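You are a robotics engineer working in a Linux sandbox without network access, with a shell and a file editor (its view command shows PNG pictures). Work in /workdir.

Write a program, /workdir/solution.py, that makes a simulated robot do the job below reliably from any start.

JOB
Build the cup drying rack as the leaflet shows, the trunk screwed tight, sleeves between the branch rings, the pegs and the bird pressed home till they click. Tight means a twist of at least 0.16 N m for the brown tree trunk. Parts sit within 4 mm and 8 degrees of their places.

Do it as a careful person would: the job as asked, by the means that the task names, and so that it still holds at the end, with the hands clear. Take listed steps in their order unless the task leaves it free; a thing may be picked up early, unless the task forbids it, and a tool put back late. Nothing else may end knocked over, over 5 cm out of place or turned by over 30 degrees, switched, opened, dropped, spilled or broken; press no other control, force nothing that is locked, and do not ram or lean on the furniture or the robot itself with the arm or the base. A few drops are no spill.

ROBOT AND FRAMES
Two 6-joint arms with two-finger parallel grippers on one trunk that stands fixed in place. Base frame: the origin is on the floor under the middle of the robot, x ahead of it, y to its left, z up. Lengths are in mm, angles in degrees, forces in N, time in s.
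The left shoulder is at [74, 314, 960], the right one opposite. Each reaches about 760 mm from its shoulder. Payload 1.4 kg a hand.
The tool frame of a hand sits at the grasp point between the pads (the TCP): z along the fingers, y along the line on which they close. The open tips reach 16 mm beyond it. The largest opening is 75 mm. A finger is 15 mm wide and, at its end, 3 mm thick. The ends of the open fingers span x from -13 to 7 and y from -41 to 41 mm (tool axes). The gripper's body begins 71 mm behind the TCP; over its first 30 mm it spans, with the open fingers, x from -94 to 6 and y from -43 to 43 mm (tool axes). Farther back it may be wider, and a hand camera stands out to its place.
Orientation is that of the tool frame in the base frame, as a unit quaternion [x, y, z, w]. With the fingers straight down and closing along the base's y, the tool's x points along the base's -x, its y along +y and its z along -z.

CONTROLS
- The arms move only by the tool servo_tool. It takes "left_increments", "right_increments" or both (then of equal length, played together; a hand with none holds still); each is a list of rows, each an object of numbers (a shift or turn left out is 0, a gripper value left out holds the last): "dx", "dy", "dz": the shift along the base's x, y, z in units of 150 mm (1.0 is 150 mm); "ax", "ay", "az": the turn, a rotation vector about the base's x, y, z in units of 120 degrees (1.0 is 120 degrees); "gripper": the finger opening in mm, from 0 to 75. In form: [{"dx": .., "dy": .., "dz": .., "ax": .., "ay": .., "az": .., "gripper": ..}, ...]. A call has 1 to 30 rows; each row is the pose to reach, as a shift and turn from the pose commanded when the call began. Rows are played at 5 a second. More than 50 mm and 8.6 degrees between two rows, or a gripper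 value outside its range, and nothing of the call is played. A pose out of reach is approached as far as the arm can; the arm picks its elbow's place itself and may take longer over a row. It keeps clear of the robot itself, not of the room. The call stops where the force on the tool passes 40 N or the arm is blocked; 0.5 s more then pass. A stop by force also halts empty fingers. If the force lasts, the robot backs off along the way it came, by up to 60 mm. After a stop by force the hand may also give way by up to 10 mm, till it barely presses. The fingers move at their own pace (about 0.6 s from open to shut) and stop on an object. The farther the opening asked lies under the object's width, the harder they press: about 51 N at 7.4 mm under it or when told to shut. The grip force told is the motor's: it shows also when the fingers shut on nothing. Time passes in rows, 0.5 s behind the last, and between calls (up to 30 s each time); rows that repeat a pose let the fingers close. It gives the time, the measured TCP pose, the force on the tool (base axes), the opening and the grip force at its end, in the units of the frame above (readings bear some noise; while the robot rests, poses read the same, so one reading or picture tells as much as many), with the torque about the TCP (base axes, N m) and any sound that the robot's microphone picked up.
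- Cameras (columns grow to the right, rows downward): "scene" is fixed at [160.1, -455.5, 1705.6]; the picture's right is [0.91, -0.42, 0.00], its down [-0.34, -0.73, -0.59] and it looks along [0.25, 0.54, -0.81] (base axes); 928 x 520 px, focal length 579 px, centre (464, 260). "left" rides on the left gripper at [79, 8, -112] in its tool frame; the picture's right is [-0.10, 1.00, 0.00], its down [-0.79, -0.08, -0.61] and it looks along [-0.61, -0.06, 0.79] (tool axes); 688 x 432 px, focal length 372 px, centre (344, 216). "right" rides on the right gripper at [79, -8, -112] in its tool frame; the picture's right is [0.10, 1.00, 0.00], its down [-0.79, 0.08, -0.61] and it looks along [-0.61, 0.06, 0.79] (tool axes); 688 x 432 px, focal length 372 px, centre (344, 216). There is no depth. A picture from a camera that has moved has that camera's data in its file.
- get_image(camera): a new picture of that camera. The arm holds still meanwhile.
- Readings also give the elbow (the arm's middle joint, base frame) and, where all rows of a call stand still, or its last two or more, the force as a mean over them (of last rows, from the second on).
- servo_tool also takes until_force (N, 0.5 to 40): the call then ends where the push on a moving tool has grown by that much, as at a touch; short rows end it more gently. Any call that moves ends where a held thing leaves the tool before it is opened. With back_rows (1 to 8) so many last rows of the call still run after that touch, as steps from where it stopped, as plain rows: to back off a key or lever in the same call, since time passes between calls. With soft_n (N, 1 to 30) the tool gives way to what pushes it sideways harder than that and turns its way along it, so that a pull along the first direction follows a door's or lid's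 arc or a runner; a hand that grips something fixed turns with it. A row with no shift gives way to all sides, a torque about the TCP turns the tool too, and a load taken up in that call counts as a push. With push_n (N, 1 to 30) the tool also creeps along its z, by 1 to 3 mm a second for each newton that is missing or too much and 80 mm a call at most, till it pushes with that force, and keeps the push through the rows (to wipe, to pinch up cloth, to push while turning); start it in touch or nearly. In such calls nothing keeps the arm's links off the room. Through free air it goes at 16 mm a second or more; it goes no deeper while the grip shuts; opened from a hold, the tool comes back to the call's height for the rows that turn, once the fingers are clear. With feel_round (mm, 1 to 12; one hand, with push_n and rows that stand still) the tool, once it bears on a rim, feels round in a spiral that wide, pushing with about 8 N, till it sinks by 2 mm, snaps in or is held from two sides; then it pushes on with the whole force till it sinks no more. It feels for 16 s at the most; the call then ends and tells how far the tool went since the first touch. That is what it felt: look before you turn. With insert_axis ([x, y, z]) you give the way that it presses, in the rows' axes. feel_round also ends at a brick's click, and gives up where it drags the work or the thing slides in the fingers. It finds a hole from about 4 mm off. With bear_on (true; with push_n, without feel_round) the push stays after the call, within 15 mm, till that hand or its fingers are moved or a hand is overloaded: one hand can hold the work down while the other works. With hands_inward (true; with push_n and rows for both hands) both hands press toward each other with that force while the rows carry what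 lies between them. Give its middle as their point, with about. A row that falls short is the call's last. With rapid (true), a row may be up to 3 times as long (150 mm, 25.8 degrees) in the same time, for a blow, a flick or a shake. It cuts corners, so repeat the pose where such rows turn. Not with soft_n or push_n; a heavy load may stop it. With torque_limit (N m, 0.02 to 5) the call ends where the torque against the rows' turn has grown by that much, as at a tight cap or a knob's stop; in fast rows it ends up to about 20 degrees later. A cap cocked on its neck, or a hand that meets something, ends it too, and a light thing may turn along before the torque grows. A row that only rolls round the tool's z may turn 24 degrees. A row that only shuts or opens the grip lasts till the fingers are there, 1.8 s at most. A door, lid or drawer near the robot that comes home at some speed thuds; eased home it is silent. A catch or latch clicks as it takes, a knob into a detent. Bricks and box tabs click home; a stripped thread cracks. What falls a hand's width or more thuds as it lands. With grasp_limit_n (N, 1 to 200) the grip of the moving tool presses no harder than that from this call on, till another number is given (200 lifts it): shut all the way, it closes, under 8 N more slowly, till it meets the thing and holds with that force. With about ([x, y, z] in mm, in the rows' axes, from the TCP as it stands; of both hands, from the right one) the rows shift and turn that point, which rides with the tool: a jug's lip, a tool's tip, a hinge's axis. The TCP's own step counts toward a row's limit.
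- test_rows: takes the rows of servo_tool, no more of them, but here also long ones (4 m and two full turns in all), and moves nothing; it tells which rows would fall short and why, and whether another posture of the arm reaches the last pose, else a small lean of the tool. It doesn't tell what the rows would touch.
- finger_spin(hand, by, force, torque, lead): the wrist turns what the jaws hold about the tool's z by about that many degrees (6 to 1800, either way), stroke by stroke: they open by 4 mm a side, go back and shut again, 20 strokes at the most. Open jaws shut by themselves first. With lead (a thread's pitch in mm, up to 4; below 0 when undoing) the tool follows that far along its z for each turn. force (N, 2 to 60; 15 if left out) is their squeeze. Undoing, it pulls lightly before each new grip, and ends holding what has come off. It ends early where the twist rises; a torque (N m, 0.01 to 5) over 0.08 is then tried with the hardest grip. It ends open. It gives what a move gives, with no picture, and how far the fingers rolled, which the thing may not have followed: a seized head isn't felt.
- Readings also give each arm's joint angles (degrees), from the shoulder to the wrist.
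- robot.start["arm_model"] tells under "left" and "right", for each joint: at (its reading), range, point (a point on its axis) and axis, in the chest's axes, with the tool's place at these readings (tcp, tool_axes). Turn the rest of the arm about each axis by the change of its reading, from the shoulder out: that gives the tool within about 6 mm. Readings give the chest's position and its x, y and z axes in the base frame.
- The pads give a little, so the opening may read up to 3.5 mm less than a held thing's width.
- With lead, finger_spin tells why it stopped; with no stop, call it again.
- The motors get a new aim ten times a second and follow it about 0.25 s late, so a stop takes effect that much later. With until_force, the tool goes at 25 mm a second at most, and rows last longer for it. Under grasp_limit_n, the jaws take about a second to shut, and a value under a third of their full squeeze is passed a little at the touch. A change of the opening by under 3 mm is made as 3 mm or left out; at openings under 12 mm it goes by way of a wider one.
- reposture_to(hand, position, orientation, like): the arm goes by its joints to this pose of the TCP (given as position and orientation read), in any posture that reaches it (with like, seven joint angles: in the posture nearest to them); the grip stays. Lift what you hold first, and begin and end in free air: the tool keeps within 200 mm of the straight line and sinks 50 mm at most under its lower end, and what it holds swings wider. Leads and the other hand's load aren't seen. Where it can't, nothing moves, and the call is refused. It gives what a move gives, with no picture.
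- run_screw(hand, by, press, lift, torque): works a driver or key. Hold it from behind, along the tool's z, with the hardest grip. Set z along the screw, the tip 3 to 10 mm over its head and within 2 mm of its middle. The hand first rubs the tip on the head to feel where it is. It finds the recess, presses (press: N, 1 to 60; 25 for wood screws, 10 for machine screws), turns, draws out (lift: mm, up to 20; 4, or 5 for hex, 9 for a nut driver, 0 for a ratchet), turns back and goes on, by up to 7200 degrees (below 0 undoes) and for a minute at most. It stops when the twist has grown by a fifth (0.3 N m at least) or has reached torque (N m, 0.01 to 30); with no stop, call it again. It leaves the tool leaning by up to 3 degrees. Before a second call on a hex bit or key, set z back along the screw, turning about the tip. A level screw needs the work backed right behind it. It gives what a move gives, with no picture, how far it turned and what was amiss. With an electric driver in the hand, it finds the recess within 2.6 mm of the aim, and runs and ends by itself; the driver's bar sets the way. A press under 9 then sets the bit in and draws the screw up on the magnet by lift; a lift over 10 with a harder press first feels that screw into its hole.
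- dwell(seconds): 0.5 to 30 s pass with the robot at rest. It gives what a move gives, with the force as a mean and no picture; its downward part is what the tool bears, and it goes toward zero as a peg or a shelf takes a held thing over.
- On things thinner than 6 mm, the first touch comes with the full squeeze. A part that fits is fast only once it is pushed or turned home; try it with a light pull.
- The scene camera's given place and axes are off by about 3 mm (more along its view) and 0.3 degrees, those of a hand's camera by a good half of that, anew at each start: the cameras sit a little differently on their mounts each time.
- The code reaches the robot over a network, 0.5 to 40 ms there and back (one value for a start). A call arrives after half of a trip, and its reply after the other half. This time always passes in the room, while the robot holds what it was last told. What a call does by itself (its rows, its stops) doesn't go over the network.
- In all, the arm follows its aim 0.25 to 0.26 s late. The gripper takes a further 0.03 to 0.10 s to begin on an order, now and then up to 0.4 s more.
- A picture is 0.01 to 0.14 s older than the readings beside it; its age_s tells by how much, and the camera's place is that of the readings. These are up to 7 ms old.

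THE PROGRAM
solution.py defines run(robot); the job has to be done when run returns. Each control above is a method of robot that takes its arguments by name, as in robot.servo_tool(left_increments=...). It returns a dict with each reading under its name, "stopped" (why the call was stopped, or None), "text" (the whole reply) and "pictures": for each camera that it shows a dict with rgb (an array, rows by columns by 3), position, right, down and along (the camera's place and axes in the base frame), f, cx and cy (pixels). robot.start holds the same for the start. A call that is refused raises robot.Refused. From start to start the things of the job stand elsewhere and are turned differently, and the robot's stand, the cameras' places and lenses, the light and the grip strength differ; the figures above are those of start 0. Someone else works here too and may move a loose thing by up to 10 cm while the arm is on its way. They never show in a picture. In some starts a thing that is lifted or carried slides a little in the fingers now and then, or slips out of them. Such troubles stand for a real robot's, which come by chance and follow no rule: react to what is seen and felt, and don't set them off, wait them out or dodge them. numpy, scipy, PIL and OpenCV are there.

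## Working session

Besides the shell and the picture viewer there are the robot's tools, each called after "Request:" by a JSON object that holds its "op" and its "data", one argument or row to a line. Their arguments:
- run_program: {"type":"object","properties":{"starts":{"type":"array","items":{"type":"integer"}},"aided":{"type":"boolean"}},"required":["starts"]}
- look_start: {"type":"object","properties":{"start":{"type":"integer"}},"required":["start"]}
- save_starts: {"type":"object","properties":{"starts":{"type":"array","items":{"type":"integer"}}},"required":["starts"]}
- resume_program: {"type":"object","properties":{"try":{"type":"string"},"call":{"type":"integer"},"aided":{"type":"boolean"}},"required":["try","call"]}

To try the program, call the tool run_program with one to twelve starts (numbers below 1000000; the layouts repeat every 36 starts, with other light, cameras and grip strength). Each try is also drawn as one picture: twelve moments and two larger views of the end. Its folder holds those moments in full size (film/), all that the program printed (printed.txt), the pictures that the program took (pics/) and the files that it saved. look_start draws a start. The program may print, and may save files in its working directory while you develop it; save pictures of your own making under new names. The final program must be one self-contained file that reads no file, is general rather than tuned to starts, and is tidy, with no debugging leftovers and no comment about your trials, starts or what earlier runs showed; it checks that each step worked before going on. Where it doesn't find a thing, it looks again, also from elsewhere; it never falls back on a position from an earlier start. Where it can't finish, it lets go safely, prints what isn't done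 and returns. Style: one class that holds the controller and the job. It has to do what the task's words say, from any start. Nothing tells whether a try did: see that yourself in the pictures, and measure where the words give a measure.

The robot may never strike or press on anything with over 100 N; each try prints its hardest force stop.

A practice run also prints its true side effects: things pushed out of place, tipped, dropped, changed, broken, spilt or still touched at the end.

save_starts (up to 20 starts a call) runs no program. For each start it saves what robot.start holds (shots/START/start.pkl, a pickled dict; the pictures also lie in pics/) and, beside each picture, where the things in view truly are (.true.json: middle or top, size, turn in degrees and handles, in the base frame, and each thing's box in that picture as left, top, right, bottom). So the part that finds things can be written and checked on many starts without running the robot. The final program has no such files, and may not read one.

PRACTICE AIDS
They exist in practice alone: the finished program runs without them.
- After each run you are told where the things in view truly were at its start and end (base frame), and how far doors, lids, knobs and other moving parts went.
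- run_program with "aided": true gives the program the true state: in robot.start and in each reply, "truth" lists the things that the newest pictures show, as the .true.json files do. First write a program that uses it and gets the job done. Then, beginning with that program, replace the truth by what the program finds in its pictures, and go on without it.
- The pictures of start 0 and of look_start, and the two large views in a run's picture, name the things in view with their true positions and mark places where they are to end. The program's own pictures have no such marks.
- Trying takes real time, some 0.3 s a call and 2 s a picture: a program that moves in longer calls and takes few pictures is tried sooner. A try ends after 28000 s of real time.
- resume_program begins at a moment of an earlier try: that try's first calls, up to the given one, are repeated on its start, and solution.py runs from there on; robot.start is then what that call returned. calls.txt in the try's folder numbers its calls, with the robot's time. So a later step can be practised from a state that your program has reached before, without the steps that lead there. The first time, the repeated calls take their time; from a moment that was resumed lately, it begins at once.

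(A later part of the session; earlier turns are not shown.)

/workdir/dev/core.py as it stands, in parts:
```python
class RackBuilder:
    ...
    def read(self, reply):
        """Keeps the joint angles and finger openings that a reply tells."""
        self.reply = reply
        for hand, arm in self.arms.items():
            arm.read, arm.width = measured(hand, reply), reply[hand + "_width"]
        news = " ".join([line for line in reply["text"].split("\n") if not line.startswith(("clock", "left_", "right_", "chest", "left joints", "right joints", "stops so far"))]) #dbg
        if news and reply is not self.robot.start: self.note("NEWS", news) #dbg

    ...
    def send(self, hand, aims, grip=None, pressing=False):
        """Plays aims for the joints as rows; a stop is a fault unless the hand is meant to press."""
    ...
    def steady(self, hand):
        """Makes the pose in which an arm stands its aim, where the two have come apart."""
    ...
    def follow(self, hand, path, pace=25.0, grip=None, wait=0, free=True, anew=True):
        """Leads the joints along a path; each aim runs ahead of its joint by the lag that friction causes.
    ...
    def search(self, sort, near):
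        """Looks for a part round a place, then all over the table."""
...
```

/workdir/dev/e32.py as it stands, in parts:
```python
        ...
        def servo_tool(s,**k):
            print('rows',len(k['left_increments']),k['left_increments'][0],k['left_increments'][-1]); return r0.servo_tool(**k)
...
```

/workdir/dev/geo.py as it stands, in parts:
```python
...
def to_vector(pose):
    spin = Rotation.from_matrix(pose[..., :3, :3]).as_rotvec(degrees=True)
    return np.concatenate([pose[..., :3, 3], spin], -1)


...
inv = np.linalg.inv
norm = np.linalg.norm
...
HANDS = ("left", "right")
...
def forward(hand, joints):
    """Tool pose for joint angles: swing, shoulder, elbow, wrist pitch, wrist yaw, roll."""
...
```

```bash
cd /workdir; p(){ echo "== $1"; awk -v a=$2 -v b=$3 '$1>=a && $1<=b' runs/066_start$1/log.txt | cut -c1-${4:-200} | sed 's/\[\[.*//'; }; p 1533 165 290 | grep -v "search base\|gap\|base off"; p 1526 160 180; p 1531 300 312; p 1531 392 402; p 1527 400 412; p 1524 612 622
```

```text
== 1533
 167     twist 0.01 w 10.5 idle 0.08 [-7.8, -9.6, 0.8]
 169   trunk 0.95 [12.7 35.5  3.4] yaw 49.7 base 1.00/53 by [ 3.7  1.   0.  -0.  -0.1  0. ]
 172     twist 0.03 w 10.5 idle 0.08 [3.0, -0.9, 2.4]
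 174   trunk 0.94 [13.9 32.6  2.4] yaw 53.6 base 0.84/47 by [  5.5 -10.2   0.4  -0.1   0.1   3.9]
 177     twist 0.03 w 10.4 idle 0.08 [4.3, 2.8, 1.2]
 178     twist 0.00 w 10.5 idle 0.08 [-6.0, -6.3, 0.7]
 179     twist -0.01 w 10.5 idle 0.08 [-7.6, -7.9, 0.3]
 180 NEWS right hand out of reach, approached as far as the arm can: row 1 (row 1: the arm can't take that pose from this posture; short by 0.0 mm and 3.0 degrees)
 180 STOP lead [ -12.9    5.9   -8.4    7.4  -65.  -100.2] [0.8, 2.2, 0.3]
 183   miss 7 [-0.2  0.1  0.9 -0.1 -0.4  0.1] [53. 53. 43. 58. 30. 47.]
 185   shoulder lift 4 of 30 [54. 56. 32. 68. 32. 50.] [54. 57. 28. 69. 32. 50.]
 185 TROUBLE the right arm stopped short (out of reach)
 185 CHECKPOINT trouble t=569
 188   miss 8 [-0.   4.2 -7.7  2.3  0.   0. ] [53. 57. 16. 72. 30. 47.]
 188   shoulder lift 40 of 40 [54. 58. 25. 70. 32. 50.] [54. 57. 17. 73. 32. 50.]
 191 haul right 3 of 3 tilt 35
 199 hauled, off by [ 2.8 -6.1  2.2  0.2 -1.1 -0.3]
 202   miss 11 [-0.4 -0.4 -1.6  0.1 -0.6  0.3] [41. 31. 60. 75. -2. -3.]
 204 screw 40.0 104.0 6.847012435433942
 206   trunk 0.98 [11.5 36.3  3.1] yaw 53.6 base 1.00/130 by [ 0.8  0.7  3.1  0.   0.  -0.3]
 213   trunk 0.97 [13.2 35.1  1.7] yaw 53.7 base 0.98/51 by [-0.5 -5.  -0.5 -0.2  0.1  0.2]
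 216     twist 0.04 w 10.5 idle 0.08 [5.0, 4.3, 0.7]
 217     twist 0.04 w 10.5 idle 0.08 [-5.9, -7.3, 0.7]
 218     twist 0.04 w 10.5 idle 0.08 [-5.0, -7.3, 0.0]
 219 NEWS right hand out of reach, approached as far as the arm can: row 1 (row 1: the arm can't take that pose from this posture; short by 0.0 mm and 3.0 degrees)
 219 STOP lead [ -14.4    4.9   -6.2    6.5  -70.1 -114.4] [1.9, 3.4, 1.3]
 224   shoulder lift 17 of 30 [56. 57. 32. 71. 34. 58.] [56. 56. 31. 71. 34. 58.]
 224 TROUBLE the right arm stopped short (out of reach)
 224 CHECKPOINT trouble t=660
 226   shoulder lift 40 of 40 [56. 55. 31. 71. 34. 58.] [56. 51. 30. 71. 35. 58.]
 231 tray [ 498. -226.    4.]
 233 tray [ 498. -226.    4.]
 235 tray [ 498. -226.    4.]
 235 screw 40.0 104.0 5.050882299223756
 237   trunk 0.98 [13.4 36.   1.3] yaw 50.6 base 1.00/158 by [ 0.   0.6  1.4  0.   0.2 -0.2]
 244   trunk 0.97 [13.5 36.2  0.9] yaw 51.0 base 1.00/46 by [ 1.7 -3.4 -0.3 -0.1  0.   0.4]
 247     twist 0.01 w 10.5 idle 0.08 [4.5, 5.7, -0.3]
 248     twist 0.01 w 10.5 idle 0.08 [-6.0, -6.5, 0.3]
 249     twist -0.01 w 10.5 idle 0.08 [-5.9, -7.8, -0.2]
 250 NEWS right hand out of reach, approached as far as the arm can: row 1 (row 1: the arm can't take that pose from this posture; short by 0.0 mm and 4.0 degrees)
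 250 STOP lead [ -13.8   -3.3    8.5   -5.3  -67.1 -107.1] [2.6, 4.0, 1.6]
 255   shoulder lift 26 of 30 [56. 61. 29. 70. 34. 58.] [56. 58. 29. 71. 34. 58.]
 255 TROUBLE the right arm stopped short (out of reach)
 255 CHECKPOINT trouble t=752
 258   shoulder lift 40 of 40 [56. 58. 30. 71. 34. 58.] [56. 53. 30. 71. 34. 58.]
 261 screw 40.0 104.0 0.7521751451378436
 263   trunk 0.95 [14.2 36.   1. ] yaw 46.9 base 0.99/150 by [ 0.9  2.2  2.9  0.1 -0.  -0. ]
 270   trunk 0.96 [14.1 36.2  0.2] yaw 47.1 base 1.00/49 by [-0.4 -5.  -0.4 -0.1  0.1  0.2]
 273     twist 0.06 w 10.5 idle 0.07 [3.6, 4.0, 2.1]
 274     twist 0.06 w 10.5 idle 0.07 [-4.7, -6.0, 1.6]
 275     twist 0.02 w 10.5 idle 0.07 [-5.4, -6.9, 0.3]
 276 NEWS right hand out of reach, approached as far as the arm can: row 1 (row 1: the arm can't take that pose from this posture; short by 0.0 mm and 3.0 degrees)
 276 STOP lead [-13.    3.1  -2.7   2.9 -65.3 -99.9] [1.6, 1.8, 0.8]
 281   shoulder lift 9 of 30 [56. 55. 35. 66. 33. 52.] [56. 55. 32. 68. 33. 52.]
 281 TROUBLE the right arm stopped short (out of reach)
 281 CHECKPOINT trouble t=812
 283   shoulder lift 40 of 40 [56. 55. 32. 67. 33. 52.] [56. 52. 31. 68. 33. 52.]
 288 tray [ 498. -226.    4.]
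 290 tray [ 498. -226.    4.]
== 1526
 161   trunk 0.87 [13.5 36.2  2.3] yaw 60.4 base 1.00/61 by [ 1.3  4.4 -0.1  0.  -0.  -0.7]
 164     twist 0.01 w 10.7 idle 0.06 [4.4, 4.9, 1.1]
 165     twist 0.03 w 10.7 idle 0.06 [-6.1, -7.5, -0.4]
 166     twist 0.03 w 10.7 idle 0.06 [-4.5, -8.0, 0.2]
 167 NEWS right hand out of reach, approached as far as the arm can: row 1 (row 1: the arm can't take that pose from this posture; short by 0.0 mm and 3.0 degrees)
 167 STOP lead [ -13.7    5.6   -8.1    7.9  -67.4 -106.5] [2.8, 3.5, 0.4]
 172   miss 9 [-0.1 -0.8 -0.3  0.1  0.  -0. ] [62. 52. 35. 67. 31. 53.]
 172   shoulder lift 9 of 30 [64. 54. 35. 67. 33. 53.] [63. 52. 35. 68. 33. 53.]
 172 TROUBLE the right arm stopped short (out of reach)
 172 CHECKPOINT trouble t=524
 175   miss 10 [-0.   2.  -4.5  0.7 -0.   0. ] [62. 50. 25. 69. 31. 53.]
 175   shoulder lift 40 of 40 [63. 52. 30. 68. 33. 53.] [63. 50. 25. 69. 33. 53.]
 178 search base 1.00 401 [411.38 135.31 767.77   0.18  -0.17  57.3 ]
 178 gap 16.114876340800606
 178 base off [ -4.38 -13.31   0.  ] -0.5899489522688839
 178 screw 40.0 110.0 -2.649791945802094
 180   trunk 1.00 [12.3 35.8  3.3] yaw 57.4 base 0.97/115 by [ 2.1  3.6  3.9  0.1 -0.3  0.1]
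== 1531
 301     at [69.8 60.2 -6.4] lean 1.3 held 0.89/50 by [ 0.1 -0.1 -0.1 -0.3  0.1  0.1] base 0.98/162 by [ 0.1  1.9 -1.7  0.3 -0.1 -0. ]
 302 NEWS heard: snap
 303   IN yellow peg attempt (0, 0) []
 306   CHECK yellow peg 0.95/98 [-0.2 -0.   0.6] lean 0.5 yaw 0.1 click True base 0.96/190 by [ 0.8 -0.8  0.1 -0.2 -0.1  0.1]
 306 CHECKPOINT step 5 t=932
 306 plan teal peg [632. 279. 748.] worth 18.1 margin 12.7
 306 take teal peg [632. 279. 748.] tilt 30 z 66 [-2. 58. 58. 34. -1. -2.]
 307   miss 25 [ 0.1 -1.8 -1.4  0.7 -0.2 -0. ] [-1. 54. 51. 45.  1. -2.]
 311   seen 0.99/171 [-3.8 -0.6  0.8  0.5  0.4  0. ]
== 1531
 393   IN teal peg attempt (0, 0) []
 396   CHECK teal peg 0.96/186 [-0.4  0.   0.6] lean 1.8 yaw 0.1 click True base 1.00/61 by [ 0.9  0.2  0.7 -0.3 -0.   0.2]
 396 CHECKPOINT step 8 t=1178
 396 plan teal peg [647. 431. 749.] worth 17.7 margin 11.2
 396 take teal peg [647. 431. 749.] tilt 35 z 58 [12. 62. 54. 29. -1. -2.]
 397   miss 28 [ 0.1 -2.8 -0.   0.3 -0.1 -0.1] [14. 57. 49. 39.  1. -2.]
 401   seen 1.00/174 [ 0.9 -1.8  1.3  0.6  0.4  0. ]
== 1527
 401     at [111.8 -19.7  -6.3] lean 0.9 held 0.93/98 by [ 1.2  0.2 -0.7 -0.1 -0.3  0.2] base 0.96/103 by [-0.4  1.8 -1.   0.1 -0.  -0.1]
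 402 NEWS heard: snap
 403   IN teal peg attempt (0, 0) []
 406   CHECK teal peg 0.91/134 [-0.1  1.  -2. ] lean 2.8 yaw -0.1 click True base 0.99/73 by [ 0.  -0.1  0.5 -0.3 -0.2  0.1]
 406 CHECKPOINT step 7 t=1197
 406 plan teal peg [575. 365. 749.] worth 18.6 margin 13.0
 406 take teal peg [575. 365. 749.] tilt 20 z 86 [ 7. 53. 61. 46.  1.  2.]
 407   miss 18 [ 0.2 -1.6 -0.8  0.3 -0.2  0.1] [ 9. 50. 53. 58.  0.  4.]
 411   seen 0.96/136 [-1.3  1.3  0.1  0.5  0.3 -0. ]
== 1524
 614   grip 38.5 off [-0.3 -0.2 -0.5 -0.   0.2  0.2] moved [0.1 0.6 0.2]
 617   lifted held 0.90/134 by [-0.3  0.5 -0.5 -0.3  0.4  0.8]
 617   enter margin 9.0 [40. 64. 47. 45.  1. -1.]
 618   miss 21 [ 0.2 -2.  -0.1 -0.  -0.   0.1] [38. 60. 42. 53.  0.  1.]
 621     at [ 11.  -49.7  30.1] lean 1.2 held 0.83/125 by [-0.   0.1  0.  -0.   0.1 -0. ] base 1.00/53 by [ 3.   1.6  1.1 -0.1 -0.2 -0.5]
```

```bash
cd /workdir; cat > dev/e34.py <<'EOF'

def exp(B):
    dice=np.random.default_rng(1)
    for hand in HANDS:
        arm=B.arms[hand]
        B.active=hand
        B.follow(hand,[(0,20,90,50,0,0)])
        for k in range(45):
            B.steady(hand)
            home=np.array([0,30,80,45,0,0.])
            B.send(hand,[home+dice.uniform(-1,1,6)*(10,10,15,15,20,20)])
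            sg=dice.choice([-1,1]); d=np.array([dice.choice([-1,1]),sg,sg*dice.choice([1,1,-1]),sg,dice.choice([-1,1]),dice.choice([-1,1])])*4.0
            B.send(hand,[arm.aim+d]*3)
            a=arm.aim.copy(); r0=arm.read.copy()
            e=to_vector(inv(forward(hand,r0))@forward(hand,a))
            B.read(B.robot.servo_tool(**{hand+'_increments':[{'gripper':20.+30*(k%2)}]*4}))
            t=re.search(r'short by[^)]*',B.reply['text'])
            print(hand,'pos %.1f rot %.2f'%(norm(e[:3]),norm(e[3:])),(a-r0).round(1),'moved',(arm.read-r0).round(1),t and t.group(0))
        B.follow(hand,[(40 if hand=='left' else -40,5,100,70,0,0)])
EOF
cat dev/geo.py dev/shapes.py dev/vis.py dev/kit.py dev/core.py dev/dbg.py dev/harness.py dev/e34.py > solution.py; echo "
def run(robot):
    B = RackBuilder(Counted(robot)); guarded(B, lambda: exp(B))" >> solution.py
```

```text
(no output)
```

Request:
{"op": "run_program", "data": {
  "starts": [1533],
  "aided": true
}}

```text
start 1533: the program ran to its end; ended at 477 s after 364 calls; force stops 0; side effects: none; picture: runs/067_start1533/film.png
truly, at the start (base frame, mm): green rack base middle [520.0, 38.0, 763.0], turned 11.0 degrees; white plate hoop middle [456.0, 410.0, 784.0], turned -90.0 degrees; white plate hoop middle [456.0, 370.0, 784.0], turned -90.0 degrees; white plate hoop middle [456.0, 330.0, 784.0], turned -90.0 degrees; white plate hoop middle [456.0, 290.0, 784.0], turned -90.0 degrees; blue spoon holder middle [399.0, -154.0, 775.0], turned 94.0 degrees; large green branch ring middle [608.0, -143.0, 762.0], turned -111.0 degrees; brown trunk sleeve middle [452.0, -256.0, 759.0], turned 94.0 degrees; medium orange branch ring middle [492.0, -159.0, 762.0], turned 94.0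 degrees; brown trunk sleeve middle [456.0, -311.0, 759.0], turned 94.0 degrees; small pink branch ring middle [524.0, -277.0, 762.0], turned 94.0 degrees; short yellow peg middle [576.0, 425.0, 780.0], turned 90.0 degrees; short yellow peg middle [576.0, 375.0, 780.0], turned 90.0 degrees; short yellow peg middle [576.0, 325.0, 780.0], turned 90.0 degrees; short yellow peg middle [576.0, 275.0, 780.0], turned 90.0 degrees; tall teal peg middle [626.0, 425.0, 803.0], turned 90.0 degrees
truly, at the end (base frame, mm): green rack base middle [520.0, 38.0, 763.0], turned 11.0 degrees; white plate hoop middle [453.0, 401.0, 784.0], turned -88.0 degrees; white plate hoop middle [455.0, 362.0, 784.0], turned -88.0 degrees; white plate hoop middle [457.0, 315.0, 784.0], turned -88.0 degrees; white plate hoop middle [458.0, 278.0, 784.0], turned -88.0 degrees; blue spoon holder middle [399.0, -154.0, 775.0], turned 94.0 degrees; large green branch ring middle [608.0, -143.0, 762.0], turned -111.0 degrees; brown trunk sleeve middle [452.0, -256.0, 759.0], turned 94.0 degrees; medium orange branch ring middle [492.0, -159.0, 762.0], turned 94.0 degrees; brown trunk sleeve middle [456.0, -311.0, 759.0], turned 94.0 degrees; small pink branch ring middle [524.0, -277.0, 762.0], turned 94.0 degrees; short yellow peg middle [573.0, 418.0, 780.0], turned 92.0 degrees; short yellow peg middle [575.0, 368.0, 780.0], turned 92.0 degrees; short yellow peg middle [576.0, 318.0, 780.0], turned 92.0 degrees; short yellow peg middle [578.0, 268.0, 780.0], turned 92.0 degrees; tall teal peg middle [622.0, 420.0, 803.0], turned 93.0 degrees
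 -0.  0. -0.  0.] None
right pos 15.6 rot 3.16 [-0.2 -1.4 -0.  -1.4 -0.9 -0.7] moved [ 0.  -0.  -0.  -0.  -0.  -0.1] None
right pos 15.5 rot 2.97 [ 0.1  1.2  1.1  0.5 -1.1 -0.6] moved [-0.1  0.   0.   0.1 -0.3 -0.1] None
right pos 13.5 rot 2.52 [ 0.1 -2.1  0.7 -1.  -1.  -0.7] moved [ 0. -0.  0.  0. -0.  0.] None
right pos 22.9 rot 3.50 [ 0.  -1.7 -1.  -0.4  0.7  0.6] moved [-0.  -0.  -0.1  0.   0.   0. ] None
right pos 14.7 rot 3.40 [-0.3  1.1  0.9  1.   1.   1. ] moved [-0.   0.  -0.   0.2  0.1  0.2] None
right pos 8.3 rot 1.97 [ 0.1  1.6 -1.3  1.3  1.1 -0.6] moved [ 0.   0.  -0.2  0.3  0.2 -0.1] None
right pos 20.3 rot 3.45 [-0.2  1.2  1.   1.   1.2  0.7] moved [ 0.1 -0.   0.5 -0.   0.5  0.1] None
right pos 19.0 rot 3.68 [-0.1 -1.6 -0.5 -1.4  1.1 -0.6] moved [ 0.1  0.  -0.1 -0.3  0.3 -0. ] None
right pos 14.5 rot 3.44 [ 0.1  1.2  0.5  1.4 -1.2  0.6] moved [ 0.   0.   0.   0.  -0.   0.1] None
right pos 4.6 rot 1.78 [ 0.2  1.4 -1.7  1.5 -1.  -0.8] moved [-0.   0.  -0.1  0.1 -0.1 -0.1] None
right pos 19.2 rot 3.99 [-0.2 -1.6 -0.9 -1.4  0.9 -0.8] moved [-0.  -0.   0.  -0.3  0.  -0.2] None
right pos 18.6 rot 3.81 [-0.5 -1.8 -0.8 -1.3 -1.2 -1. ] moved [ 0.   0.  -0.2 -0.1 -0.  -0.1] None
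right pos 6.4 rot 2.15 [ 0.2 -1.7  1.1 -1.1  1.2  1. ] moved [ 0.  -0.1  0.5 -0.5  0.1  0.1] None
right pos 14.9 rot 3.35 [-0.2  1.   0.8  1.  -1.   0.9] moved [-0.1  0.1  0.   0.2 -0.1  0.2] None
right pos 17.9 rot 3.16 [ 0.2  1.3  1.   0.6 -0.8  1. ] moved [0.1 0.  0.4 0.  0.  0.2] None
right pos 11.9 rot 2.56 [ 0.2 -1.9  0.7 -1.   1.1 -0.6] moved [ 0.1 -0.   0.1 -0.1  0.2  0.1] None
right pos 4.5 rot 2.03 [ 0.2  1.5 -1.1  0.7  1.2 -0.9] moved [ 0.1  0.  -0.   0.   0.5  0. ] None
right pos 3.6 rot 1.94 [-0.   1.3 -1.   1.  -1.1  0.6] moved [ 0.  -0.  -0.  -0.  -0.1  0. ] None
right pos 15.3 rot 2.28 [-0.4 -1.4  0.  -0.8  0.9 -0.9] moved [-0.  -0.   0.   0.   0.1 -0. ] None
right pos 11.3 rot 2.13 [ 0.2  1.3 -0.5  1.2  1.2  0.8] moved [ 0.  -0.  -0.1  0.1 -0.1 -0. ] None
right pos 7.0 rot 1.88 [ 0.2  1.8 -1.7  1.4 -1.1 -0.8] moved [-0.   0.1 -0.5  0.6 -0.3 -0.1] None
right pos 12.1 rot 2.55 [ 0.  -2.3  1.7 -1.8  0.9  0.7] moved [-0. -0.  0. -0.  0. -0.] None
right pos 4.5 rot 1.95 [ 0.3  1.3 -1.3  1.5  1.1 -0.8] moved [-0.   0.1 -0.2  0.6  0.3 -0.1] None
right pos 22.4 rot 4.34 [ 0.4 -1.8 -1.2 -0.8 -0.9 -0.8] moved [ 0.1 -0.  -0.2 -0.   0.   0. ] None
right pos 7.5 rot 2.00 [-0.2  1.5 -0.9  1.1  0.9 -0.8] moved [ 0.   0.1 -0.   0.4  0.   0. ] None
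seated 0 calls 364 real 595
```

```bash
cd /workdir; sort -k5 -n runs/067_start1533/printed.txt | cut -c1-170 | tail -60
```

```text
left pos 11.5 rot 2.57 [-0.2 -1.9  1.2 -1.3 -1.2  0.8] moved [-0.  -0.1  0.1 -0.  -0.3  0. ] None
left pos 9.5 rot 2.57 [ 0.2 -2.2  1.7 -1.7  0.9 -0.8] moved [-0.1 -0.   0.  -0.1 -0.1 -0.2] None
left pos 16.0 rot 2.81 [-0.4  1.   0.7  0.9 -1.1  0.5] moved [ 0.   0.  -0.   0.1  0.   0.2] None
left pos 16.4 rot 2.90 [ 0.1 -2.   0.6 -1.1  1.3 -0.7] moved [ 0.1 -0.1  0.1 -0.   0.4 -0. ] None
left pos 11.7 rot 2.93 [-0.1 -2.1  1.6 -1.7  1.3  0.7] moved [-0.   0.   0.  -0.2 -0.   0.1] None
right pos 15.6 rot 2.95 [-0.1  0.7  1.2  1.  -1.  -0.7] moved [-0.  -0.   0.7  0.  -0.1 -0.2] None
right pos 15.5 rot 2.97 [ 0.1  1.2  1.1  0.5 -1.1 -0.6] moved [-0.1  0.   0.   0.1 -0.3 -0.1] None
left pos 13.7 rot 3.07 [ 0.3  1.6 -0.1  1.3 -1.  -0.7] moved [ 0.   0.  -0.   0.3  0.  -0. ] None
left pos 18.7 rot 3.07 [-0.7 -1.1 -0.6 -1.3 -1.4  0.6] moved [ 0.  -0.  -0.  -0.  -0.2 -0. ] None
right pos 15.4 rot 3.08 [-0.1  1.1  1.   0.8  0.8  0.6] moved [ 0.  0. -0.  0. -0.  0.] None
left pos 13.6 rot 3.10 [-0.1  1.   0.9  1.  -1.2 -0.4] moved [-0.  -0.   0.3  0.  -0.  -0. ] None
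left pos 19.3 rot 3.10 [ 0.4  1.8  0.2  1.  -1.   0.6] moved [0. 0. 0. 0. 0. 0.] None
left pos 12.9 rot 3.13 [ 0.2 -2.   0.7 -1.2 -1.1 -0.8] moved [ 0.1 -0.1  0.1 -0.2  0.  -0. ] None
right pos 15.6 rot 3.16 [-0.2 -1.4 -0.  -1.4 -0.9 -0.7] moved [ 0.  -0.  -0.  -0.  -0.  -0.1] None
right pos 17.9 rot 3.16 [ 0.2  1.3  1.   0.6 -0.8  1. ] moved [0.1 0.  0.4 0.  0.  0.2] None
left pos 12.4 rot 3.20 [-0.3 -2.6  1.6 -1.5  1.1  0.9] moved [-0.  -0.3  0.3 -0.3 -0.   0.4] None
left pos 16.4 rot 3.27 [-0.3  1.4  0.4  1.1  1.1  0.6] moved [-0.   0.   0.   0.   0.1  0.1] None
left pos 15.5 rot 3.28 [ 0.2  1.4  0.8  0.9 -0.1  0.6] moved [-0.  0.  0.  0. -0.  0.] None
right pos 21.5 rot 3.32 [ 0.2 -1.1 -1.3 -0.6  0.9 -0.8] moved [-0.  -0.   0.  -0.2 -0.  -0.2] None
left pos 18.1 rot 3.33 [-0.   1.1  1.3  0.9  1.1 -0.6] moved [ 0.1  0.  -0.   0.2  0.3 -0.1] None
right pos 14.9 rot 3.35 [-0.2  1.   0.8  1.  -1.   0.9] moved [-0.1  0.1  0.   0.2 -0.1  0.2] None
right pos 17.7 rot 3.38 [ 0.3  1.7  0.3  1.1 -0.8 -0.5] moved [ 0.  -0.   0.1 -0.  -0.   0. ] None
right pos 19.7 rot 3.38 [ 0.  -1.5 -0.7 -0.9 -0.7  0.7] moved [ 0.1 -0.   0.  -0.3  0.1  0. ] None
right pos 14.7 rot 3.40 [-0.3  1.1  0.9  1.   1.   1. ] moved [-0.   0.  -0.   0.2  0.1  0.2] None
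right pos 14.5 rot 3.44 [ 0.1  1.2  0.5  1.4 -1.2  0.6] moved [ 0.   0.   0.   0.  -0.   0.1] None
right pos 20.3 rot 3.45 [-0.2  1.2  1.   1.   1.2  0.7] moved [ 0.1 -0.   0.5 -0.   0.5  0.1] None
left pos 19.8 rot 3.46 [-0.5 -1.5 -0.4 -1.6 -1.2  0.6] moved [ 0.  -0.  -0.  -0.   0.   0.2] None
left pos 20.0 rot 3.46 [-0.1 -1.5 -0.3 -1.5 -1.  -0.8] moved [ 0.  -0.  -0.  -0.1 -0.   0. ] None
left pos 15.8 rot 3.47 [ 0.1  1.6  0.   1.5 -1.3  0.6] moved [-0.  -0.   0.3  0.  -0.1  0. ] None
left pos 16.8 rot 3.47 [-0.4  0.9  1.5  0.7 -1.2  0.6] moved [-0.1  0.   0.   0.  -0.4  0.1] None
right pos 22.9 rot 3.50 [ 0.  -1.7 -1.  -0.4  0.7  0.6] moved [-0.  -0.  -0.1  0.   0.   0. ] None
left pos 19.8 rot 3.52 [-0.5 -1.4 -1.1 -0.9 -1.1  0.5] moved [-0.   0.  -0.1  0.  -0.   0. ] None
left pos 15.9 rot 3.57 [0.  1.5 0.5 1.4 1.2 1. ] moved [ 0.1 -0.   0.3 -0.   0.1 -0. ] None
right pos 13.9 rot 3.61 [-0.   1.6 -0.2  1.6  1.1  1.2] moved [ 0.   0.   0.2 -0.   0.3  0.5] None
left pos 17.7 rot 3.66 [ 0.1  1.3  0.9  1.  -1.3 -1.1] moved [-0.1 -0.1 -0.   0.2 -0.2 -0.1] None
left pos 16.4 rot 3.67 [ 0.4  1.5  0.7  1.  -1.2 -0.9] moved [ 0.1  0.1  0.   0.3 -0.1 -0.2] None
left pos 23.5 rot 3.67 [-0.3 -1.5 -1.3 -0.8 -1.   0.6] moved [-0.  -0.  -0.  -0.  -0.1 -0. ] None
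right pos 19.0 rot 3.68 [-0.1 -1.6 -0.5 -1.4  1.1 -0.6] moved [ 0.1  0.  -0.1 -0.3  0.3 -0. ] None
left pos 18.8 rot 3.69 [ 0.2  1.5  0.5  1.4 -1.2  0.5] moved [ 0.   0.4  0.   0.6 -0.  -0. ] None
right pos 21.3 rot 3.70 [-0.1 -1.3 -0.8 -1.4 -1.1  0.7] moved [-0.  -0.  -0.1  0.  -0.4  0. ] None
left pos 17.5 rot 3.74 [ 0.1  1.4  0.7  1.4  1.1 -0.4] moved [-0.1  0.   0.   0.  -0.   0. ] None
left pos 23.8 rot 3.78 [-0.3  1.5  1.2  1.   1.  -0.9] moved [ 0.   0.1  0.1  0.  -0.  -0.1] None
left pos 24.7 rot 3.80 [ 0.6  1.5  0.7  1.6 -0.6  0.7] moved [0.  0.1 0.  0.6 0.1 0.1] None
right pos 18.6 rot 3.81 [-0.5 -1.8 -0.8 -1.3 -1.2 -1. ] moved [ 0.   0.  -0.2 -0.1 -0.  -0.1] None
left pos 22.2 rot 3.91 [ 0.4  1.3  0.9  1.4 -1.1  0.6] moved [-0.   0.   0.   0.6 -0.2 -0. ] None
right pos 21.9 rot 3.97 [-0.2 -1.6 -0.9 -1.4 -1.1  0.8] moved [-0.  -0.1  0.  -0.5 -0.3  0.1] None
left pos 18.8 rot 3.98 [-0.4  1.8  0.2  1.5 -1.1  0.7] moved [ 0.  0.  0.  0. -0. -0.] None
right pos 19.2 rot 3.99 [-0.2 -1.6 -0.9 -1.4  0.9 -0.8] moved [-0.  -0.   0.  -0.3  0.  -0.2] None
left pos 22.5 rot 4.13 [-0.5 -1.6 -1.  -1.4  0.8 -1. ] moved [-0.  -0.  -0.1 -0.  -0.  -0.1] None
right pos 25.0 rot 4.20 [ 0.2 -1.8 -0.9 -1.2  1.1  0.7] moved [-0.  -0.  -0.  -0.   0.1 -0. ] None
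left pos 22.5 rot 4.33 [ 0.5 -1.7 -0.7 -1.7 -1.  -0.6] moved [-0.  -0.  -0.1 -0.6  0.   0. ] None
left pos 26.7 rot 4.34 [ 0.2 -2.  -0.8 -1.4 -1.3  0.7] moved [ 0.  -0.  -0.  -0.   0.   0.2] None
right pos 22.4 rot 4.34 [ 0.4 -1.8 -1.2 -0.8 -0.9 -0.8] moved [ 0.1 -0.  -0.2 -0.   0.   0. ] None
left pos 26.5 rot 4.41 [ 0.3 -1.4 -1.7 -0.9 -1.1 -0.8] moved [ 0.   0.  -0.1  0.  -0.   0. ] None
left pos 23.8 rot 4.44 [-0.1 -1.6 -1.5 -0.7  1.4  0.9] moved [ 0.  -0.  -0.   0.   0.4  0. ] None
left pos 27.3 rot 4.45 [ 0.2 -1.8 -1.6 -1.  -1.   0.8] moved [-0.  -0.  -0.   0.  -0.3  0. ] None
left pos 19.3 rot 4.46 [-0.5  1.7  1.   1.3 -0.8  0.6] moved [ 0.   0.2  0.   0.3 -0.3  0.1] None
left pos 31.6 rot 4.63 [ 0.3 -2.1 -1.3 -1.2  1.1  0.7] moved [ 0.  -0.1 -0.1 -0.   0.1  0. ] None
left pos 27.0 rot 4.94 [ 0.4 -2.1 -1.2 -1.3  1.2 -0.6] moved [ 0.  -0.  -0.  -0.   0.4 -0. ] None
left pos 32.7 rot 5.17 [-0.2 -2.  -1.3 -1.6  1.2  0.9] moved [-0.1 -0.  -0.1 -0.4 -0.1 -0. ] None
```

```bash
cd /workdir; ls dev | head -80; wc -l dev/core.py dev/geo.py dev/shapes.py dev/vis.py dev/kit.py; cat dev/final.sh; cat dev/mk.sh
```

```text
L.py
M.py
S.py
a1.py
a2.py
a3.py
b1.py
b2.py
b2out.pkl
b2out0.pkl
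b3.py
b4.py
b5.py
b6.py
b7.py
b8.py
bench.pkl
core.py
core0.py
core_039.py
core_041.py
core_042.py
core_046.py
core_047.py
core_053.py
core_057.py
core_061.py
cr.py
dbg.py
e1.py
e10.py
e11.py
e12.py
e13.py
e14.py
e15.py
e16.py
e17.py
e18.py
e2.py
e20.py
e21.py
e22.py
e23.py
e24.py
e25.py
e3.py
e30.py
e31.py
e32.py
e33.py
e34.py
e4.py
e5.py
e6.py
e7.py
e8.py
e9.py
ed.py
edge.py
ex.sh
f1.py
final.sh
final_v1.py
fx.sh
g1.py
g2.py
g3.py
g4.py
geo.py
h1.py
h2.py
h3.py
h4.py
h5.py
harness.py
k1.py
k2.py
k3.py
kit.py
  1203 dev/core.py
   174 dev/geo.py
   152 dev/shapes.py
   278 dev/vis.py
   117 dev/kit.py
  1924 total
#!/bin/bash
cd /workdir; out=${1:-solution.py}
{ cat dev/geo.py dev/shapes.py dev/vis.py dev/kit.py; grep -v '#dbg$' dev/core.py; printf '\n\ndef run(robot):\n    RackBuilder(robot).build()\n'; } > $out
python3 -c "exec(open('$out').read())"
#!/bin/bash
# mk.sh [folder call [stop]]
cd /workdir; cat dev/geo.py dev/shapes.py dev/vis.py dev/kit.py dev/core.py dev/dbg.py dev/harness.py > solution.py
if [ -n "$2" ]; then echo "
def run(robot):
    B = restore(robot, '$1', $2); B.stop = ${3:-99}; guarded(B, B.build)" >> solution.py
else echo "
def run(robot):
    B = RackBuilder(Counted(robot)); B.stop = ${1:-99}; guarded(B, B.build)" >> solution.py; fi
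python3 -c "exec(open('/workdir/solution.py').read())"
```

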